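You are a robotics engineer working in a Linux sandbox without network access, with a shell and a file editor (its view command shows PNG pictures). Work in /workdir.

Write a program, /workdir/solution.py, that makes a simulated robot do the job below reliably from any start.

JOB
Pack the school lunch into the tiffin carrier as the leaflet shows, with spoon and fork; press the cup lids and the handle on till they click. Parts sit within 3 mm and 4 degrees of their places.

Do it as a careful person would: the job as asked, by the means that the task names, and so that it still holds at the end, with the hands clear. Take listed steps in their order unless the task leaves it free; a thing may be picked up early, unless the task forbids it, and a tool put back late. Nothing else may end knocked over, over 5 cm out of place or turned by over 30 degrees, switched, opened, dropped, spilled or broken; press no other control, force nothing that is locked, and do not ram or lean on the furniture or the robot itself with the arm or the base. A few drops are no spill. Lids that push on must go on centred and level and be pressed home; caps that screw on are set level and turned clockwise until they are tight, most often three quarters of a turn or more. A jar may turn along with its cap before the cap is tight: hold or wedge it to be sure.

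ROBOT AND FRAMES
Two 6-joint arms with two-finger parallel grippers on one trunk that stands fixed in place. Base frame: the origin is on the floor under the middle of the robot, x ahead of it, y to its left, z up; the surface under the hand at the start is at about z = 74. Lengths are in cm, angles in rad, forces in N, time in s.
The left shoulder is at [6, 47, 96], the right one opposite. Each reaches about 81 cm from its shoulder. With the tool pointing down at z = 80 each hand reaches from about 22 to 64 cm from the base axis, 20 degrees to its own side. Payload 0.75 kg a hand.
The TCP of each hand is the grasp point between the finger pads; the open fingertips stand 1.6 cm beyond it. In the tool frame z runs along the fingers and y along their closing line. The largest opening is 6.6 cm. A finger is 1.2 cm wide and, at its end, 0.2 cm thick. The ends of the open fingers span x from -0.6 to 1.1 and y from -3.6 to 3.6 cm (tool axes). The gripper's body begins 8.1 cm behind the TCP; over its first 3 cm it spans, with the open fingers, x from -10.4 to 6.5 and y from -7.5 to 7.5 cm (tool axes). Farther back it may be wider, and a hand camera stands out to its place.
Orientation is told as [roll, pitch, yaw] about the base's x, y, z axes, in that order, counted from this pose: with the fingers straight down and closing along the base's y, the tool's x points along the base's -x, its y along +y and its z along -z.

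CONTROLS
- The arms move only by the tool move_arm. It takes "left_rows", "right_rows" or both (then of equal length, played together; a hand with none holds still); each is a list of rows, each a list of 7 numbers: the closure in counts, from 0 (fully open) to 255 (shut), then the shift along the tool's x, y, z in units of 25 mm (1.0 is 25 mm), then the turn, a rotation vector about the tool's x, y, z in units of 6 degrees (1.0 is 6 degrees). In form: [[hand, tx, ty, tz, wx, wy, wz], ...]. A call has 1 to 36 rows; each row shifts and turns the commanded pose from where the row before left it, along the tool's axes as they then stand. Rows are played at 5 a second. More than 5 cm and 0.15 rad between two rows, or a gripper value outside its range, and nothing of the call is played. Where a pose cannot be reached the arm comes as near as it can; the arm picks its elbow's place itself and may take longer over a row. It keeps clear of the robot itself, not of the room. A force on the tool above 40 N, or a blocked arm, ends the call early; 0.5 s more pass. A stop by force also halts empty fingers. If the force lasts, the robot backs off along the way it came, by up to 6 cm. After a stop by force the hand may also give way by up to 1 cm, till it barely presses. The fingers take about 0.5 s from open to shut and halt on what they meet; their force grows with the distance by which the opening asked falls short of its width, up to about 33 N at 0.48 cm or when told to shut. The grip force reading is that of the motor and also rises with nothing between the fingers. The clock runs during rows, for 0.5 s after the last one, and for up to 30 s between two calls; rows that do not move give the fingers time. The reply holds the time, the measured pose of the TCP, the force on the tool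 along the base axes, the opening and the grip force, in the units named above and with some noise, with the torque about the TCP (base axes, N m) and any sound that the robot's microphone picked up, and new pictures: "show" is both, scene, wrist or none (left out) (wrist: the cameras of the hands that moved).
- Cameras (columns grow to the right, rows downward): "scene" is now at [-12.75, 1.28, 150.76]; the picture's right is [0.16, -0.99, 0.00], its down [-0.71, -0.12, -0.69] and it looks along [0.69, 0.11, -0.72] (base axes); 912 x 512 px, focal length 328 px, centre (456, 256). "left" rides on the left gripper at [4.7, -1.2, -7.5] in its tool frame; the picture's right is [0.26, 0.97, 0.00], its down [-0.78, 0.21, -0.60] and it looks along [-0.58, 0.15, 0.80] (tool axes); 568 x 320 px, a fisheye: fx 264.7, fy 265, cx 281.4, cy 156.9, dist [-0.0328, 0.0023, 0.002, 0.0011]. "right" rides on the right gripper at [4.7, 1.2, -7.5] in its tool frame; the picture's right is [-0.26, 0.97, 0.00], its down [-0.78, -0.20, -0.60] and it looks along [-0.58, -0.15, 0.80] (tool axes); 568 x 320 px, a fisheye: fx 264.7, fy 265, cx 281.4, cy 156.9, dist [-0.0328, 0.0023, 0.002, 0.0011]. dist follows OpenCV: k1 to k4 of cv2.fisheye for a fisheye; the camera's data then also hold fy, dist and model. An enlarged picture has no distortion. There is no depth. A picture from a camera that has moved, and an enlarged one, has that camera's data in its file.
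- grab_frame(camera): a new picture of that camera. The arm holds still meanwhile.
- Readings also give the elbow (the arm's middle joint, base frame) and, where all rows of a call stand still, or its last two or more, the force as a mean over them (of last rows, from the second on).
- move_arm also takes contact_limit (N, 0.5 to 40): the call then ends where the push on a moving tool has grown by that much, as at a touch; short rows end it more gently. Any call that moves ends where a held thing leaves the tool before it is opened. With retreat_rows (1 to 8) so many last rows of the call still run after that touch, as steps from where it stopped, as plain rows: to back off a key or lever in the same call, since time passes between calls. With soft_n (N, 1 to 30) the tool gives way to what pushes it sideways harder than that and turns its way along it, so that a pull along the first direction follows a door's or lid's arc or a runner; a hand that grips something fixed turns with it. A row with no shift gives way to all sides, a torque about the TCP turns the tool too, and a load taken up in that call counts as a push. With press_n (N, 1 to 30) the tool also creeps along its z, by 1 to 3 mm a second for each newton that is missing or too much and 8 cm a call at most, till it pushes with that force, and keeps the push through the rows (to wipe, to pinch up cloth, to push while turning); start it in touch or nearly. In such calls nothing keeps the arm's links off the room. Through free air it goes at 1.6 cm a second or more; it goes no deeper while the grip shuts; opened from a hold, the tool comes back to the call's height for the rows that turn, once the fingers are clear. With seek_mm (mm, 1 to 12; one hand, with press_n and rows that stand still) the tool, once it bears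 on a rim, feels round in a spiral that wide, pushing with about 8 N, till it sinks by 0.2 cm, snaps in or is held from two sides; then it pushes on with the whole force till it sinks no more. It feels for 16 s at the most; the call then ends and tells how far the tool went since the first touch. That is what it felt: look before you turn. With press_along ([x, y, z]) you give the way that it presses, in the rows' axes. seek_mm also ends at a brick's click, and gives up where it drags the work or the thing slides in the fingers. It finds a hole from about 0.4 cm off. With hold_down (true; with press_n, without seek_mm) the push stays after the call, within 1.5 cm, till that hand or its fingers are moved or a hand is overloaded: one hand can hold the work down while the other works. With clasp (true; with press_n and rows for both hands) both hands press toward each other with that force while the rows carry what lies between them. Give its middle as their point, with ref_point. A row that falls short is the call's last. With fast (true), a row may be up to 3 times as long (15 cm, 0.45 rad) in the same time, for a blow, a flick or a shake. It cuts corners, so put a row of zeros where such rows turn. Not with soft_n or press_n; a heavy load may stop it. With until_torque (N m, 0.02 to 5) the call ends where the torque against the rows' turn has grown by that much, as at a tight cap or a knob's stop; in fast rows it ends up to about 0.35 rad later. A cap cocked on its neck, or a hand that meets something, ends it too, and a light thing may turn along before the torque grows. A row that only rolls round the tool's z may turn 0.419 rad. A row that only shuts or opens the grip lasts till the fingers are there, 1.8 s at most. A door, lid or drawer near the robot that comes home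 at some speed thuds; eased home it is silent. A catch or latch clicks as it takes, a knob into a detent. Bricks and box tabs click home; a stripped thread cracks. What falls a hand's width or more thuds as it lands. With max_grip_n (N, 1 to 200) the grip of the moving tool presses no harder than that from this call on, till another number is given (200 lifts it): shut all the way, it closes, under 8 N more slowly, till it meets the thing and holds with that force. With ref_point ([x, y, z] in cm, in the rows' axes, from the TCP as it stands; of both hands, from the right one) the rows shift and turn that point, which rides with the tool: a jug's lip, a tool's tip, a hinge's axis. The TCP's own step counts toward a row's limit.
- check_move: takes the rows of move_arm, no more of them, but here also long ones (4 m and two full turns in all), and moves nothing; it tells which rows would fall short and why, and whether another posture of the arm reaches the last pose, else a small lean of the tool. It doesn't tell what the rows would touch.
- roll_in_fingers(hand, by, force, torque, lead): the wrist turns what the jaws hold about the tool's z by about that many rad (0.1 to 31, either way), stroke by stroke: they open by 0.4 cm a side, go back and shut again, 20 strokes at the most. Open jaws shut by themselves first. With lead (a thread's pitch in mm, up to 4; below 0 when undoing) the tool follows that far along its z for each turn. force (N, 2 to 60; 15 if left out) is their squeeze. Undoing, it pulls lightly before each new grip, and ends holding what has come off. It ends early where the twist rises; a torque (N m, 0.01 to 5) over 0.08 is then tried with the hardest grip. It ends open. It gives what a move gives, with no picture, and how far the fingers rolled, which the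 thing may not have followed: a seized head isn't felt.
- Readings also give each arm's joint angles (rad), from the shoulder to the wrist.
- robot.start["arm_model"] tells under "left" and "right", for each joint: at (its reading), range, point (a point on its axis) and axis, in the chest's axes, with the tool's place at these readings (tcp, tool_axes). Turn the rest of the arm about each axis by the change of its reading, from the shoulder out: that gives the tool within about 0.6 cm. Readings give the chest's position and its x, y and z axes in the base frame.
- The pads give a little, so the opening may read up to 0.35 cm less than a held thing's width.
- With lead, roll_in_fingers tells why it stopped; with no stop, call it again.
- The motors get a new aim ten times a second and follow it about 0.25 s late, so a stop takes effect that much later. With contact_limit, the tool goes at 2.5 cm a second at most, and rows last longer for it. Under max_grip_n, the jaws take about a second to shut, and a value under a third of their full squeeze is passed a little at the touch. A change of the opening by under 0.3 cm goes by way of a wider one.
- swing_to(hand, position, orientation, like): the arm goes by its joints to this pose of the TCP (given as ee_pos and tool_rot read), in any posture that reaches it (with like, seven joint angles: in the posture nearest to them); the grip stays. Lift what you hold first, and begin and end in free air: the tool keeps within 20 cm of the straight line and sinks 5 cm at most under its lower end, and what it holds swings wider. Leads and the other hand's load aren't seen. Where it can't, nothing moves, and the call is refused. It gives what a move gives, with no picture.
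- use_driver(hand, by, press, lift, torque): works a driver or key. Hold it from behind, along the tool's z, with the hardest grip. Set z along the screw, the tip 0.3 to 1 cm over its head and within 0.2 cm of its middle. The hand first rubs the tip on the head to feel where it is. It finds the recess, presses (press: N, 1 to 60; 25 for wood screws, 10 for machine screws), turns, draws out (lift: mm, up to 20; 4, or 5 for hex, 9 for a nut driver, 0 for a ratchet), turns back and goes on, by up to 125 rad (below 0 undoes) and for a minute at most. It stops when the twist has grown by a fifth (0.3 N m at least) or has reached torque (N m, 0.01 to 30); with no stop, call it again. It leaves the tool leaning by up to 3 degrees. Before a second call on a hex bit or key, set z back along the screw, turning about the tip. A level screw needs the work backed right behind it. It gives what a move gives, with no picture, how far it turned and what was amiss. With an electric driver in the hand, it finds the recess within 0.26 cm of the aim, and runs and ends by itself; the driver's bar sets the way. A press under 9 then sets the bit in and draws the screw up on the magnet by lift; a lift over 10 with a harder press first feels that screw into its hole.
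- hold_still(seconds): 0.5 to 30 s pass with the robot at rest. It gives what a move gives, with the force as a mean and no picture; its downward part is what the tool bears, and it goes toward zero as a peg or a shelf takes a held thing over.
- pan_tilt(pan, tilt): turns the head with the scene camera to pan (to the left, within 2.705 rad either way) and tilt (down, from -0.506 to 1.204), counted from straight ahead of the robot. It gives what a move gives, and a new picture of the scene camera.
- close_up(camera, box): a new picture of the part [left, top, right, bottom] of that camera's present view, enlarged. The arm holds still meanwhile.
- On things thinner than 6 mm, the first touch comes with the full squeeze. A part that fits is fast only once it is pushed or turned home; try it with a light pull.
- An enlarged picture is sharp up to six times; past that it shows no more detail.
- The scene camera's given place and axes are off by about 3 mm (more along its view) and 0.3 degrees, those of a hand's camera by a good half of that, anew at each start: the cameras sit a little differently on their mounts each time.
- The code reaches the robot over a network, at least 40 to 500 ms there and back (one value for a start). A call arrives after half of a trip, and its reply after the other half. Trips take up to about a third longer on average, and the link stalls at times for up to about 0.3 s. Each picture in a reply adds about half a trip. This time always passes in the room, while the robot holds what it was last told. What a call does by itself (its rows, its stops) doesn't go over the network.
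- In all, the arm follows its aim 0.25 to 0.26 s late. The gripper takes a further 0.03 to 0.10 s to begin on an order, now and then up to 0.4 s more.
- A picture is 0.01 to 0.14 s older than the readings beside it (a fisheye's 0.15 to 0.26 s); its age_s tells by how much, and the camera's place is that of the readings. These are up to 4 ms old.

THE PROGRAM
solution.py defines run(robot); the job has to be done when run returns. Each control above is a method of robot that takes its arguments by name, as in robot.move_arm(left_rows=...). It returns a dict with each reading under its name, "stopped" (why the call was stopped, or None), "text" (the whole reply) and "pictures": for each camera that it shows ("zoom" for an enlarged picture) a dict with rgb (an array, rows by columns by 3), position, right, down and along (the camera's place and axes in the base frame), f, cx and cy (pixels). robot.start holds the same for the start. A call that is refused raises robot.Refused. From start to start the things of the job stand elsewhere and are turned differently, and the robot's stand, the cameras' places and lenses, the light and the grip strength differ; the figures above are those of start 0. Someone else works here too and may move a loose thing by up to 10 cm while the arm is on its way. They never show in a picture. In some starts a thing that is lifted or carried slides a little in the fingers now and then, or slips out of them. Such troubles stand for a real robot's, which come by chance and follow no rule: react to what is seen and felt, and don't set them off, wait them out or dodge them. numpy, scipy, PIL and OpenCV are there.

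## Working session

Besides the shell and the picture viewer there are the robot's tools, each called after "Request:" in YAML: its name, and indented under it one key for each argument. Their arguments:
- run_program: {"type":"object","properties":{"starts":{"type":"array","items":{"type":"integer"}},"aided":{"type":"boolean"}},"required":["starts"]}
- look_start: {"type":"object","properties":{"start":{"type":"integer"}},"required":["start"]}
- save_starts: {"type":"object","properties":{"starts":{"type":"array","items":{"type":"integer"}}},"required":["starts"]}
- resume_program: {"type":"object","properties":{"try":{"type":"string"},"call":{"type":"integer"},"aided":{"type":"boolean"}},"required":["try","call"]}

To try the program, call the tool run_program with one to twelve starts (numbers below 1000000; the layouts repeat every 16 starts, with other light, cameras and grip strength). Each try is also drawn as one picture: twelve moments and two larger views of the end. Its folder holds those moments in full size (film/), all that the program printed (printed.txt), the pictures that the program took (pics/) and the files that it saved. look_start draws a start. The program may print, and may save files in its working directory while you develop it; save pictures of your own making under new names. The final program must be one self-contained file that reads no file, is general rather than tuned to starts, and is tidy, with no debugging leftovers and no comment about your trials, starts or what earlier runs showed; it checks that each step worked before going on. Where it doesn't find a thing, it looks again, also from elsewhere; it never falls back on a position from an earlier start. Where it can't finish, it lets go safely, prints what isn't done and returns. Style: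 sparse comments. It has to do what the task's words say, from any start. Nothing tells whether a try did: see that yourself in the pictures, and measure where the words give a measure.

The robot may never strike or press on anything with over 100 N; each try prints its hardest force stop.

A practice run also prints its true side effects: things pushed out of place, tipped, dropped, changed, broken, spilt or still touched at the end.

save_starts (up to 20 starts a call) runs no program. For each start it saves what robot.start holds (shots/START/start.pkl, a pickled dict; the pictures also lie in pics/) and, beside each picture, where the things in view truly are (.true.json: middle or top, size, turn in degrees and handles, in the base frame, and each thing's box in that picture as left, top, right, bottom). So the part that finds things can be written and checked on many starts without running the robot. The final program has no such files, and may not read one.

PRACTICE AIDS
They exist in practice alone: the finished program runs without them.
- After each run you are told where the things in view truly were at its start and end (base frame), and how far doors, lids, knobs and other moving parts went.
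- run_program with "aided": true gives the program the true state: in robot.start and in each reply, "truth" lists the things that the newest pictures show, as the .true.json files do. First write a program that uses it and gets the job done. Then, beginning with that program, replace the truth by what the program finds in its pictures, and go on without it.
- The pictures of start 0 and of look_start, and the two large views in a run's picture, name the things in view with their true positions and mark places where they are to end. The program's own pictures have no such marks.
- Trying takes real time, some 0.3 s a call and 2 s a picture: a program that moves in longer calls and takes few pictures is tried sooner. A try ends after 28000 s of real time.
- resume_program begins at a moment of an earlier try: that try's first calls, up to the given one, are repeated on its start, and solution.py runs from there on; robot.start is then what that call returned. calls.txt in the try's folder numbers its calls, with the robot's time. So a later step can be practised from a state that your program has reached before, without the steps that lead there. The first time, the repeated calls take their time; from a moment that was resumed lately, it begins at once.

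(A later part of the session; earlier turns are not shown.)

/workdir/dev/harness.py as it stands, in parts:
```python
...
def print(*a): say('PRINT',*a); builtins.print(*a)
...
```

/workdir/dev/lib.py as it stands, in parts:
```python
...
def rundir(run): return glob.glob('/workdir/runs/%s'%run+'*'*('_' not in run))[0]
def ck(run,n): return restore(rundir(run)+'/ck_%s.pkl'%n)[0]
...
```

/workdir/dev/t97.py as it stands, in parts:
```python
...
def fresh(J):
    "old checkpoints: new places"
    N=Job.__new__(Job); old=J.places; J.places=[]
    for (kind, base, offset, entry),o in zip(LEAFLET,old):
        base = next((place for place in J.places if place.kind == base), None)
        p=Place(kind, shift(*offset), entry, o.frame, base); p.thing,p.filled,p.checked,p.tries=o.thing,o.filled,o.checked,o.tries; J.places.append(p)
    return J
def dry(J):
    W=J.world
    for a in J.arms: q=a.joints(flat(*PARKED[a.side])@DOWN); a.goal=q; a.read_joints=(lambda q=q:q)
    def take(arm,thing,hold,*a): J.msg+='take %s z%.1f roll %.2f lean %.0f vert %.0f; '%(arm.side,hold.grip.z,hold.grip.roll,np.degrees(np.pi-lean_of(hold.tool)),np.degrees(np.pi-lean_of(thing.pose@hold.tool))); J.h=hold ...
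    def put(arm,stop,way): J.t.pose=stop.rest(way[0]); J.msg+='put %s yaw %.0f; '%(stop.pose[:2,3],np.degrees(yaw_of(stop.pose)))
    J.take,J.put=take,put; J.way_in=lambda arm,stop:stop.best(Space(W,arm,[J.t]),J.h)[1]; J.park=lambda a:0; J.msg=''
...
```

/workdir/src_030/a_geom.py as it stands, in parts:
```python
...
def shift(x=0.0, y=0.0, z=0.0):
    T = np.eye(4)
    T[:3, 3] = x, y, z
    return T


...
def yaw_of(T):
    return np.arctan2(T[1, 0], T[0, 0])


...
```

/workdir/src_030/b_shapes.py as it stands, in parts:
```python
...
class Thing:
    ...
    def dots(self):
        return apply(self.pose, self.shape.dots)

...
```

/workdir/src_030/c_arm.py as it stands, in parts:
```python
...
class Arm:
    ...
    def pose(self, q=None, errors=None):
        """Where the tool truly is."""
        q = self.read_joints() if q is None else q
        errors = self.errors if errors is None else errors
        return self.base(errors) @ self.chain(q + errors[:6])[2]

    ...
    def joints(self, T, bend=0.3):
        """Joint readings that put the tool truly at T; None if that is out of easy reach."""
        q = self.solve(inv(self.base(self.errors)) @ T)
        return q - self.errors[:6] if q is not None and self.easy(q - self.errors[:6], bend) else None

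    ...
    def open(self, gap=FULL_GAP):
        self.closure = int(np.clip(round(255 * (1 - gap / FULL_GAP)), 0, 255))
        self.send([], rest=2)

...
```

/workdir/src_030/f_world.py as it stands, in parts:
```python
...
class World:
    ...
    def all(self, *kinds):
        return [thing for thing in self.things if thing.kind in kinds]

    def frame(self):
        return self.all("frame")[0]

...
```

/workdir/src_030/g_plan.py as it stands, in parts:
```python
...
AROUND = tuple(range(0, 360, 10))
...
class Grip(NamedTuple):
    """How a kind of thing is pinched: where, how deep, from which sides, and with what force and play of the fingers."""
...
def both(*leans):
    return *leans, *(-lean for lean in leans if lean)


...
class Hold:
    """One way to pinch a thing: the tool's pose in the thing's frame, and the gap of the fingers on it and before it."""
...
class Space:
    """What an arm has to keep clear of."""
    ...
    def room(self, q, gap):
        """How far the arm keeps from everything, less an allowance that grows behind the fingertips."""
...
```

```bash
cd /workdir/dev; export OMP_NUM_THREADS=1 OPENBLAS_NUM_THREADS=1; cat > t114.py <<'EOF'
# room at the fritter places with rolled grips
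from t97 import *
import re
def state(run):
    n=[int(l[:4]) for l in open(rundir(run)+'/log.txt') if 'PLACED divided tin True' in l][-1]
    J=fresh(ck(run,n)); dry(J); return J
if __name__=='__main__':
  for run in sys.argv[1:]:
    J=state(run); W=J.world; a=J.left; P=[p for p in J.places if p.kind=='fritter']; fr=W.all('fritter')
    print(run,W.frame().pose[:2,3],np.degrees(yaw_of(W.frame().pose)).round())
    for p,t in zip(P,fr): t.pose=p.pose
    for p,t in zip(P,fr):
        S=Space(W,a,[t]); S.dots=S.dots[np.linalg.norm(S.dots-p.pose[:3,3],axis=1)<26]
        for drop in (0,.3,.6):
            out=[]
            for roll,lean,ang,ahead in itertools.product(both(0,.2,.3,.4,.5,.6),both(0,8,15,22,30),AROUND,(0,)):
                h=Hold(Grip(1.45,.3,(3.35,3.35),(),7,.35,roll=roll,ahead=ahead),lean,ang,.55); T=p.pose@shift(z=drop)@h.tool
                q=a.joints(T)
                if q is None: continue
                r=S.room(q,3.75)
                if r>0 and all(a.joints(X) is not None for X in (T@shift(z=-3.2),shift(z=5.5-drop)@T)): out.append((round(float(r),2),roll,lean,ang))
            print('  ',p.offset[:2,3],drop,sorted(out)[::-1][:4],flush=True)
EOF
time python3 t114.py 030_start79 > /tmp/o1.txt & python3 t114.py 030_start91 > /tmp/o2.txt; wait; cat /tmp/o1.txt /tmp/o2.txt
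```

```text
030_start79 [53.63 22.02] -91.0
   [2.18 2.18] 0 []
   [2.18 2.18] 0.3 []
   [2.18 2.18] 0.6 []
   [-2.18  2.18] 0 []
   [-2.18  2.18] 0.3 []
   [-2.18  2.18] 0.6 []
   [ 2.18 -2.18] 0 []
   [ 2.18 -2.18] 0.3 []
   [ 2.18 -2.18] 0.6 []
   [-2.18 -2.18] 0 []
   [-2.18 -2.18] 0.3 []
   [-2.18 -2.18] 0.6 []
030_start91 [57.69 22.92] -92.0
   [2.18 2.18] 0 []
   [2.18 2.18] 0.3 []
   [2.18 2.18] 0.6 []
   [-2.18  2.18] 0 []
   [-2.18  2.18] 0.3 []
   [-2.18  2.18] 0.6 []
   [ 2.18 -2.18] 0 []
   [ 2.18 -2.18] 0.3 []
   [ 2.18 -2.18] 0.6 []
   [-2.18 -2.18] 0 []
   [-2.18 -2.18] 0.3 []
   [-2.18 -2.18] 0.6 []
real	2m30.189s
user	2m14.101s
sys	0m0.350s
```

```bash
cd /workdir; ls; wc -l src/*.py; ls runs | tail -20; cat dev/t114.py
```

```text
build.py
dev
mont.py
pics
runs
shots
solution.py
src
src_025
src_027
src_028
src_030
start0
    99 src/a_geom.py
   287 src/b_shapes.py
   279 src/c_arm.py
   283 src/d_vision.py
   220 src/e_find.py
   194 src/f_world.py
   336 src/g_plan.py
   583 src/h_job.py
  2281 total
028_start49
028_start50
028_start53
028_start54
028_start56
028_start61
029_start64
029_start67
029_start68
029_start71
029_start73
029_start74
029_start75
030_start76
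030_start78
030_start79
030_start81
030_start85
030_start89
030_start91
# room at the fritter places with rolled grips
from t97 import *
import re
def state(run):
    n=[int(l[:4]) for l in open(rundir(run)+'/log.txt') if 'PLACED divided tin True' in l][-1]
    J=fresh(ck(run,n)); dry(J); return J
if __name__=='__main__':
  for run in sys.argv[1:]:
    J=state(run); W=J.world; a=J.left; P=[p for p in J.places if p.kind=='fritter']; fr=W.all('fritter')
    print(run,W.frame().pose[:2,3],np.degrees(yaw_of(W.frame().pose)).round())
    for p,t in zip(P,fr): t.pose=p.pose
    for p,t in zip(P,fr):
        S=Space(W,a,[t]); S.dots=S.dots[np.linalg.norm(S.dots-p.pose[:3,3],axis=1)<26]
        for drop in (0,.3,.6):
            out=[]
            for roll,lean,ang,ahead in itertools.product(both(0,.2,.3,.4,.5,.6),both(0,8,15,22,30),AROUND,(0,)):
                h=Hold(Grip(1.45,.3,(3.35,3.35),(),7,.35,roll=roll,ahead=ahead),lean,ang,.55); T=p.pose@shift(z=drop)@h.tool
                q=a.joints(T)
                if q is None: continue
                r=S.room(q,3.75)
                if r>0 and all(a.joints(X) is not None for X in (T@shift(z=-3.2),shift(z=5.5-drop)@T)): out.append((round(float(r),2),roll,lean,ang))
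            print('  ',p.offset[:2,3],drop,sorted(out)[::-1][:4],flush=True)
```

```bash
cd /workdir; cat src/g_plan.py
```

```text
# ---------------------------------------------------------------- planning

NO = -np.inf
CRUISE = 6.5
AROUND = tuple(range(0, 360, 10))
LEVERS = np.array([55, 55, 42, 14, 21, 12])
RANDOM = np.random.default_rng(0)


class Grip(NamedTuple):
    """How a kind of thing is pinched: where, how deep, from which sides, and with what force and play of the fingers."""
    z: float
    depth: float
    widths: tuple
    leans: tuple
    force: float = 200
    loose: float = 0.8
    angles: tuple = AROUND
    out: float = 0.0
    roll: float = 0.0
    cost: float = 0.0
    ahead: float = 0.0


def both(*leans):
    return *leans, *(-lean for lean in leans if lean)


def skimming(z, widths):
    """Grips on the edges of a piece that lies flat, at its head or its stem: a corner of each fingertip goes down to the table."""
    spots = [(z, widths, lean) for lean in (33, 36, 39, 42, 45, 50, 55, 65)]
    spots += [(z, (0.25, 1.1), lean) for z in (7.5, 4.5) for lean in (65, 80, 90, 100, 115)]
    return [Grip(z, (widths[0] / 2 - 0.1 - 0.62 * abs(np.cos(np.radians(lean)))) / np.sin(np.radians(lean)), widths, both(lean),
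                 angles=(0, 180), cost=1.5 + abs(90 - lean) / 25) for z, widths, lean in spots]


RIM = [Grip(4.6, 1.0, (0.3, 0.3), both(0, 15, 30, 45), out=out) for out in (5.78, -5.78)]
CUP = [Grip(2.65, 0.55, (4.4, 4.4), both(0, 8, 13, 17, 21, 25, 40), 12, 0.35)]
STEEP = both(0, 15, 30, 33, 36, 39, 42, 45, 48, 51, 55, 60, 65, 75)
GRIPS = {"noodle tin": RIM, "plain tin": RIM, "divided tin": RIM, "stew cup": CUP, "sauce cup": CUP,
         "egg": [Grip(1.75, 0.45, (5.1, 4.1), both(0, 6, 10, 14, 18, 25, 35, 41, 45, 50), 7, 0.4, (0, 90, 180, 270)),
                 Grip(1.6, 0.45, (5.1, 4.1), both(0, 15, 25, 30, 35, 40, 45, 55), 7, 0.4, cost=0.9)],
         "cup lid": [Grip(0.95, 0.4, (5.0, 5.0), both(0, 8, 14, 20, 30, 40), 12, 0.4)],
         "closed cup": [Grip(3.4, 0.4, (5.0, 5.0), both(0, 8, 14, 20, 30), 12, 0.4)],
         "fritter": [Grip(1.6, 0.25, (3.35, 3.35), (15, 18, 22), 7, 0.35),
                     Grip(1.6, 0.25, (3.35, 3.35), (11, -15, -22, *both(0, 8, 30, 40, 50)), 7, 0.35, cost=0.6),
                     Grip(1.45, -0.15, (3.3, 3.3), (20, 25, 30), 7, 0.35, ahead=0.9, cost=1.2),
                     Grip(1.45, -0.2, (3.2, 3.2), (25, 30), 7, 0.35, ahead=1.05, cost=1.5),
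                     Grip(1.45, -0.2, (3.15, 3.15), (25, 30), 7, 0.35, ahead=1.15, cost=2.0),
                     Grip(1.45, -0.45, (3.2, 3.2), (15, 18, 20), 7, 0.35, ahead=0.7, cost=1.7),
                     Grip(1.45, -0.55, (3.15, 3.15), (11, 15, 18, 20), 7, 0.35, ahead=0.7, cost=2.3)],
         "frame": [Grip(16.5, 1.0, (0.3, 1.8), both(0, 15, 30, 45, 60), angles=(90, 270), out=out) for out in (POST, -POST)],
         "lid": [Grip(2.2, 0.45, (2.6, 2.6), both(0, 15, 30, 40, 45, 50, 53, 56))],
         "handle": [Grip(4.0, 0.8, (1.6, 1.6), both(0, 15, 30, 40), angles=(0, 180), roll=roll, cost=2 * abs(roll))
                    for roll in both(0, 0.2, 0.4, 0.6)]
         + [Grip(4.0, 0.3, (1.6, 1.6), both(0, 15, 30), loose=3.6, angles=(0, 180), roll=roll, cost=3 * abs(roll))
            for roll in both(1.35, 1.45)],
         "spoon": [Grip(10.9, 0.7, (0.5, 2.8), STEEP, angles=(0, 180), cost=0.5),
                   Grip(11.6, 0.8, (0.5, 2.8), STEEP, loose=0.6, angles=(90, 270)), *skimming(10.2, (0.5, 2.8))],
         "fork": [Grip(10.9, 0.7, (0.25, 2.2), STEEP, angles=(0, 180), cost=0.5),
                  Grip(11.9, 0.7, (0.25, 2.2), STEEP, angles=(0, 180), cost=0.7),
                  Grip(11.9, 0.7, (0.25, 2.2), STEEP, loose=0.6, angles=(90, 270)), *skimming(10.6, (0.25, 2.2))]}


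class Hold:
    """One way to pinch a thing: the tool's pose in the thing's frame, and the gap of the fingers on it and before it."""
    back = 3.2

    def __init__(self, grip, lean, angle, play):
        lean, angle = np.radians([lean, angle])
        self.grip = grip
        self.tool = (turn(2, angle) @ shift(0, grip.out, grip.z) @ turn(0, grip.roll) @ turn(1, lean) @ DOWN
                     @ shift(grip.ahead - 0.3, 0, grip.depth - TIP))
        self.width = np.hypot(grip.widths[0] * np.sin(angle), grip.widths[1] * np.cos(angle))
        self.wide = min(FULL_GAP, self.width + play)

    def as_found(self, grip, slack=0.3):
        """The hold itself, or a copy that is put right if the thing sits otherwise in the fingers."""
        change = untwist(grip @ self.tool)
        if np.linalg.norm(change[:3]) < slack and np.linalg.norm(change[3:]) < 0.05:
            return self
        hold = copy.copy(self)
        hold.tool = inv(grip)
        return hold

    def approach(self, pose):
        """The tool's poses on the way to a thing: aloft, just before it, and on it."""
        near = pose @ self.tool @ shift(z=-self.back)
        return [shift(z=max(0, TABLE + CRUISE + TIP - near[2, 3])) @ near, near, pose @ self.tool]


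class Space:
    """What an arm has to keep clear of."""

    def __init__(self, world, arm, ignore=(), more=(), give=0.0):
        self.arm, self.give, self.wall, self.snags = arm, give, world.wall, world.snags
        world.loads()
        dots = [thing.dots() for thing in world.things if thing is not arm.load and thing not in ignore]
        for other in world.arms:
            if other is not arm:
                dots += [apply(pose, LIMB_DOTS if solid in (UPPER_ARM, FOREARM) else solid.corners) for solid, pose in other.body()]
        self.dots = np.vstack([world.clutter, *dots, *more]).astype(np.float32)
        self.tall = self.dots[self.dots[:, 2] > TABLE + 8]

    def room(self, q, gap):
        """How far the arm keeps from everything, less an allowance that grows behind the fingertips."""
        arm, solid = self.arm, self.arm.solid(gap)
        _, wrist, T = (arm.base(arm.errors) @ frame for frame in arm.chain(q + arm.errors[:6]))
        corners = apply(T, solid.corners)
        rooms = [3.0, (np.minimum(corners[:, 2] - TABLE, self.wall - corners[:, 1]) - 0.02 * (TIP - solid.corners[:, 2])).min(),
                 np.maximum(corners[:, 0] - 19, corners[:, 2] - 100).min()]
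        local = apply(inv(T), self.dots)
        local = local[(np.abs(local - [-2.4, 0, -10]) < [12, 11, 14.6]).all(1)]
        if len(local):
            rooms.append((solid.distance(local) - 0.02 * np.maximum(TIP - local[:, 2], 0)).min())
        if len(self.tall) and wrist[2, 3] < 114:
            rooms.append(FOREARM.distance(apply(inv(wrist), self.tall)).min())
        return min(rooms) + self.give

    def room_for(self, shape, pose):
        """How far a thing at this pose keeps from everything."""
        local = apply(inv(pose), self.dots)
        local = local[(np.abs(local - UP * shape.height / 2) < [shape.radius + 3, shape.radius + 3, shape.height / 2 + 3]).all(1)]
        return min(shape.hull.distance(local).min(initial=3.0), self.wall - apply(pose, shape.corners)[:, 1].max())

    def ease(self, stops):
        """A mark for a string of tool poses and gaps: 0 at best, NO if one is out of reach or touches."""
        joints = [self.arm.joints(T, max(0.3 - self.give, 0.2 - self.give / 4)) for T, _ in stops]
        if any(q is None for q in joints) or np.abs(np.diff(joints, axis=0)).max() > 1.0:
            return NO
        room = 1.0
        for q, (_, gap) in zip(joints, stops):
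            room = min(room, self.room(q, gap))
            if room < 0.03:
                return NO
        strain = max(0.6 * max(0, 0.6 + self.arm.crook - q[2]) + max(0, 0.55 - q[4]) + 0.05 * abs(q[3]) + 0.02 * abs(q[5])
                     for q in joints)
        snags = sum(np.linalg.norm(untwist(inv(snag) @ stops[0][0]) / np.repeat([2.5, 0.45], 3)) < 1 for snag in self.snags)
        return 0.136 - 0.15 / (room + 0.1) - strain - 0.5 * snags

    def upright(self, q):
        """Joint angles with the same wrist, at which a load that may spill stands upright."""
        arm = self.arm
        if not arm.load or arm.load.kind in ("spoon", "fork", "handle", "fritter"):
            return q
        wrist = arm.pose(q) @ shift(z=-arm.hand)
        up = (wrist @ arm.grip)[:3, 2]
        excess = max(0, np.arccos(np.clip(up[2], -1, 1)) - max(0.12, lean_of(arm.load.pose)))
        wrist[:3, :3] = cv2.Rodrigues(unit(np.cross(up, UP)) * excess)[0] @ wrist[:3, :3]
        return arm.joints(wrist @ shift(z=arm.hand), 0.2)

    def route(self, goal, gap, margin):
        """A free path of joint angles to the goal, and the room at each of its points; None if none is found."""
        arm, start = self.arm, self.arm.read_joints()

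        def measure(q):
            T = arm.pose(q)
            room, low = self.room(q, gap), apply(T, (0, 0, TIP))[2]
            if arm.load:
                room, low = min(room, self.room_for(arm.load.shape, T @ arm.grip)), apply(T @ arm.grip, arm.load.shape.corners)[:, 2].min()
            return T[:3, 3], room, low

        ends = [measure(start), measure(goal)]

        def walk(a, b):
            """As much of the direct way as is free."""
            way = []
            for share in np.linspace(0, 1, int(np.abs((b - a) * LEVERS).max() / 1.3) + 2)[1:]:
                q = b if share == 1 else self.upright(a + (b - a) * share)
                if q is None or np.abs(q - (way[-1][0] if way else a)).max() > 0.3:
                    return way, False
                place, room, low = measure(q)
                near = [(far, *end[1:]) for end in ends for far in [np.linalg.norm(place - end[0])] if far < 12]
                if (room < min([margin] + [tight - 0.25 * abs(tight) - 0.03 + 0.05 * margin * far for far, tight, _ in near])
                        or low < min([TABLE + CRUISE] + [end[2] for end in near]) - 0.6):
                    return way, False
                way.append((q, room))
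            return way, True

        trees = [[[start]], [[goal]]]
        corners = [start, goal] if walk(start, goal)[1] else None
        for tries in range(400):
            if corners:
                break
            scatter = min(1, 0.3 + tries / 60) * np.array([0.25, 0.35, 0.35, 0.5, 0.35, 0.6])
            aim = self.upright(start + (goal - start) * RANDOM.random() + scatter * (RANDOM.normal(size=6) - [0, 0.6, 0, 0, 0, 0]))
            branches = []
            for tree in trees if tries % 2 else trees[::-1]:
                if aim is None or not arm.easy(aim):
                    break
                branch = min(tree, key=lambda branch: np.linalg.norm((branch[-1] - aim) * LEVERS))
                way, whole = walk(branch[-1], aim)
                if not way:
                    break
                aim = way[-1][0] if whole else way[len(way) * 2 // 3][0]
                tree.append(branch + [aim])
                branches.append(tree[-1])
            else:
                if whole:
                    out, back = branches if tries % 2 else branches[::-1]
                    corners = out + back[-2::-1]
        if not corners:
            return None
        path, at = [], 0
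        while at < len(corners) - 1:
            for to in range(len(corners) - 1, at, -1):
                way, whole = walk(corners[at], corners[to])
                if whole:
                    break
            path += way + [(corners[to], 1.0)] * (not whole)
            at = to
        return [q for q, _ in path], np.array([room for _, room in path])


class Entry(NamedTuple):
    """How a part gets to its place: from how high and from which sides, how deep it is guided, how far it may fall,
    and by what share it follows the part beneath where that is off the frame's axis."""
    rise: float
    sides: tuple = ()
    guide: float = 0.0
    drops: tuple = (0,)
    follows: float = 0.55
    clicks: bool = False


class Place:
    """Where a kind of thing is to stand: on the table, or in the frame and on the part in the place `base`.
    It is let go with the given tilt."""

    def __init__(self, kind, offset, entry, frame=None, base=None, tilt=np.eye(4)):
        self.kind, self.offset, self.frame, self.base, self.entry, self.tilt = kind, offset, frame, base, entry, tilt
        self.yaws = np.linspace(0, 2 * np.pi, SHAPES[kind].turns or len(AROUND), endpoint=False)
        self.thing = None
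        self.filled = self.checked = self.near = False
        self.tries, self.astray = 0, np.zeros(2)

    @property
    def pose(self):
        return self.following(self.entry.follows) if self.frame else self.offset

    def following(self, share):
        """The place in the frame, moved by this share of how far the part beneath is off."""
        base, drift = self.base, np.eye(4)
        if base and base.filled:
            off = inv(self.frame.pose @ base.offset) @ base.thing.pose
            drift = flat(*share * np.array([*off[:2, 3], 0, base.thing.shape.askew(yaw_of(off))]))
        return self.frame.pose @ drift @ self.offset

    def close_by(self, thing):
        """The place as a thing enters it that is nearly there already; None for a thing that is farther off."""
        aside, height, lean, askew = self.error(thing)
        if aside > 0.8 or abs(height) > self.entry.guide + 0.6 or max(lean, abs(askew)) > 0.3:
            return None
        place = copy.copy(self)
        place.yaws, place.near = [yaw_of(inv(self.pose) @ thing.pose) - askew], True
        rise, drops = (0.35, (0, 0.2)) if self.entry.drops[0] else (self.entry.guide + 0.7, self.entry.drops)
        place.entry = self.entry._replace(rise=rise, sides=(), drops=drops)
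        return place

    def error(self, thing):
        """How far the thing's middle is aside and above its place, and how far it leans and is turned."""
        T, shape = inv(self.pose) @ thing.pose, thing.shape
        middle = apply(T, UP * shape.height / 2) - UP * shape.height / 2
        return np.hypot(*middle[:2]), middle[2], lean_of(T), shape.askew(yaw_of(T))

    def holds(self, thing):
        """Whether the thing sits well enough; the more tries it has taken, the less is asked beyond what the job does."""
        _, height, lean, askew = self.error(thing)
        if self.entry.guide:
            return height + lean * min(thing.shape.radius, 5.8) < 0.35 + 0.1 * self.entry.guide and abs(askew) < 0.045 + 0.1 * (self.entry.guide > 1)
        aside = max(apart(shift(*thing.middle()), self.following(share)) for share in (0, 1))
        leeway = (0.265 if self.entry.drops[0] else 0.22) + 0.015 * self.tries + 0.04 * self.checked
        return aside < leeway and max(lean, abs(askew)) < 0.055 + 0.01 * self.checked

    def touch(self, handle, eye):
        """Learns from a handle that rests on a post's tip how far it is from where it seems along the eye's line of sight."""
        low = self.entry.guide - apply(inv(self.pose) @ handle.pose, [(-POST, 0, 0), (POST, 0, 0)])[:, 2].max()
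        sight = apply(inv(self.pose), eye)
        self.astray = np.clip(low, -0.4, 0.4) * sight[:2] / sight[2]

    def way(self, yaw, side, drop):
        """The thing's poses on the way in."""
        over = self.pose @ shift(z=self.entry.rise)
        poses = [over @ shift(*side)] * bool(side) + [over, self.pose @ shift(z=drop)]
        return [pose @ self.tilt @ turn(2, yaw) for pose in poses]

    def rest(self, yaw=0.0):
        """The thing's pose once it has been let go."""
        return self.pose @ (self.tilt if self.kind in CUTLERY else np.eye(4)) @ turn(2, yaw)

    def sides(self, space):
        """The offsets from which the thing can come in, each high enough to pass over what stands there."""
        def free(side):
            poses = (self.pose @ shift(*np.multiply(side, share) + UP * self.entry.rise) for share in (1, 0.8, 0.6, 0.4))
            return all(space.room_for(SHAPES[self.kind], pose) > room for pose, room in zip(poses, (0.7, 0.5, 0.2, 0.1)))
        raised = [[(*side, z) for z in (0.4, 3, 8)] for side in self.entry.sides]
        return [next(filter(free, heights), heights[1]) for heights in raised] or [()]

    def best(self, space, hold):
        """The best mark, and the yaw, side and drop that give it."""
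        best, loose = (NO, None), hold.width + hold.grip.loose
        for drop, yaw, side in itertools.product(self.entry.drops, self.yaws, self.sides(space)):
            if self.entry.drops[0] - drop > best[0]:
                way = yaw, side, drop
                tools = [pose @ hold.tool for pose in self.way(*way)]
                stops = [(tools[-1], loose), (tools[-1] @ shift(z=-hold.back), loose),
                         ((tools[-1] + tools[-2]) / 2, hold.width), *((T, hold.width) for T in tools[-2::-1])]
                best = max(best, (space.ease(stops) + self.entry.drops[0] - drop, way), key=first)
        return best


def choose_hold(space, thing, place=None, pose=None, lift=CRUISE, marks=None):
    """The best mark, and the hold that gives it, for taking a thing from `pose` to a place."""
    pose, marks = thing.pose if pose is None else pose, {} if marks is None else marks
    plays = (0.55,) if place and place.near or thing.kind in FOOD and pose[2, 3] > TABLE + 1.2 else (0.55, 1.8)
    options = [(0.007 * abs(lean) + grip.cost + 0.5 * (play < 1), lean, play, grip)
               for grip in GRIPS[thing.kind] for lean in grip.leans for play in plays]
    best = NO, None
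    for cost, lean, play, grip in sorted(options):
        if -cost <= best[0]:
            break
        picks = []
        for angle in grip.angles:
            hold = Hold(grip, lean, angle, play)
            stops = [(T, hold.wide) for T in hold.approach(pose)[::-1]] + [(shift(z=lift) @ pose @ hold.tool, hold.width)]
            picks.append((space.ease(stops), angle, hold))
        for mark, angle, hold in sorted(picks, key=first, reverse=True):
            if mark - cost <= best[0]:
                break
            key = place and (grip, lean, angle % (360 // len(place.yaws)))
            if key not in marks:
                marks[key] = place.best(space, hold)[0] if place else 0
            best = max(best, (mark - cost + marks[key], hold), key=first)
    return best
```

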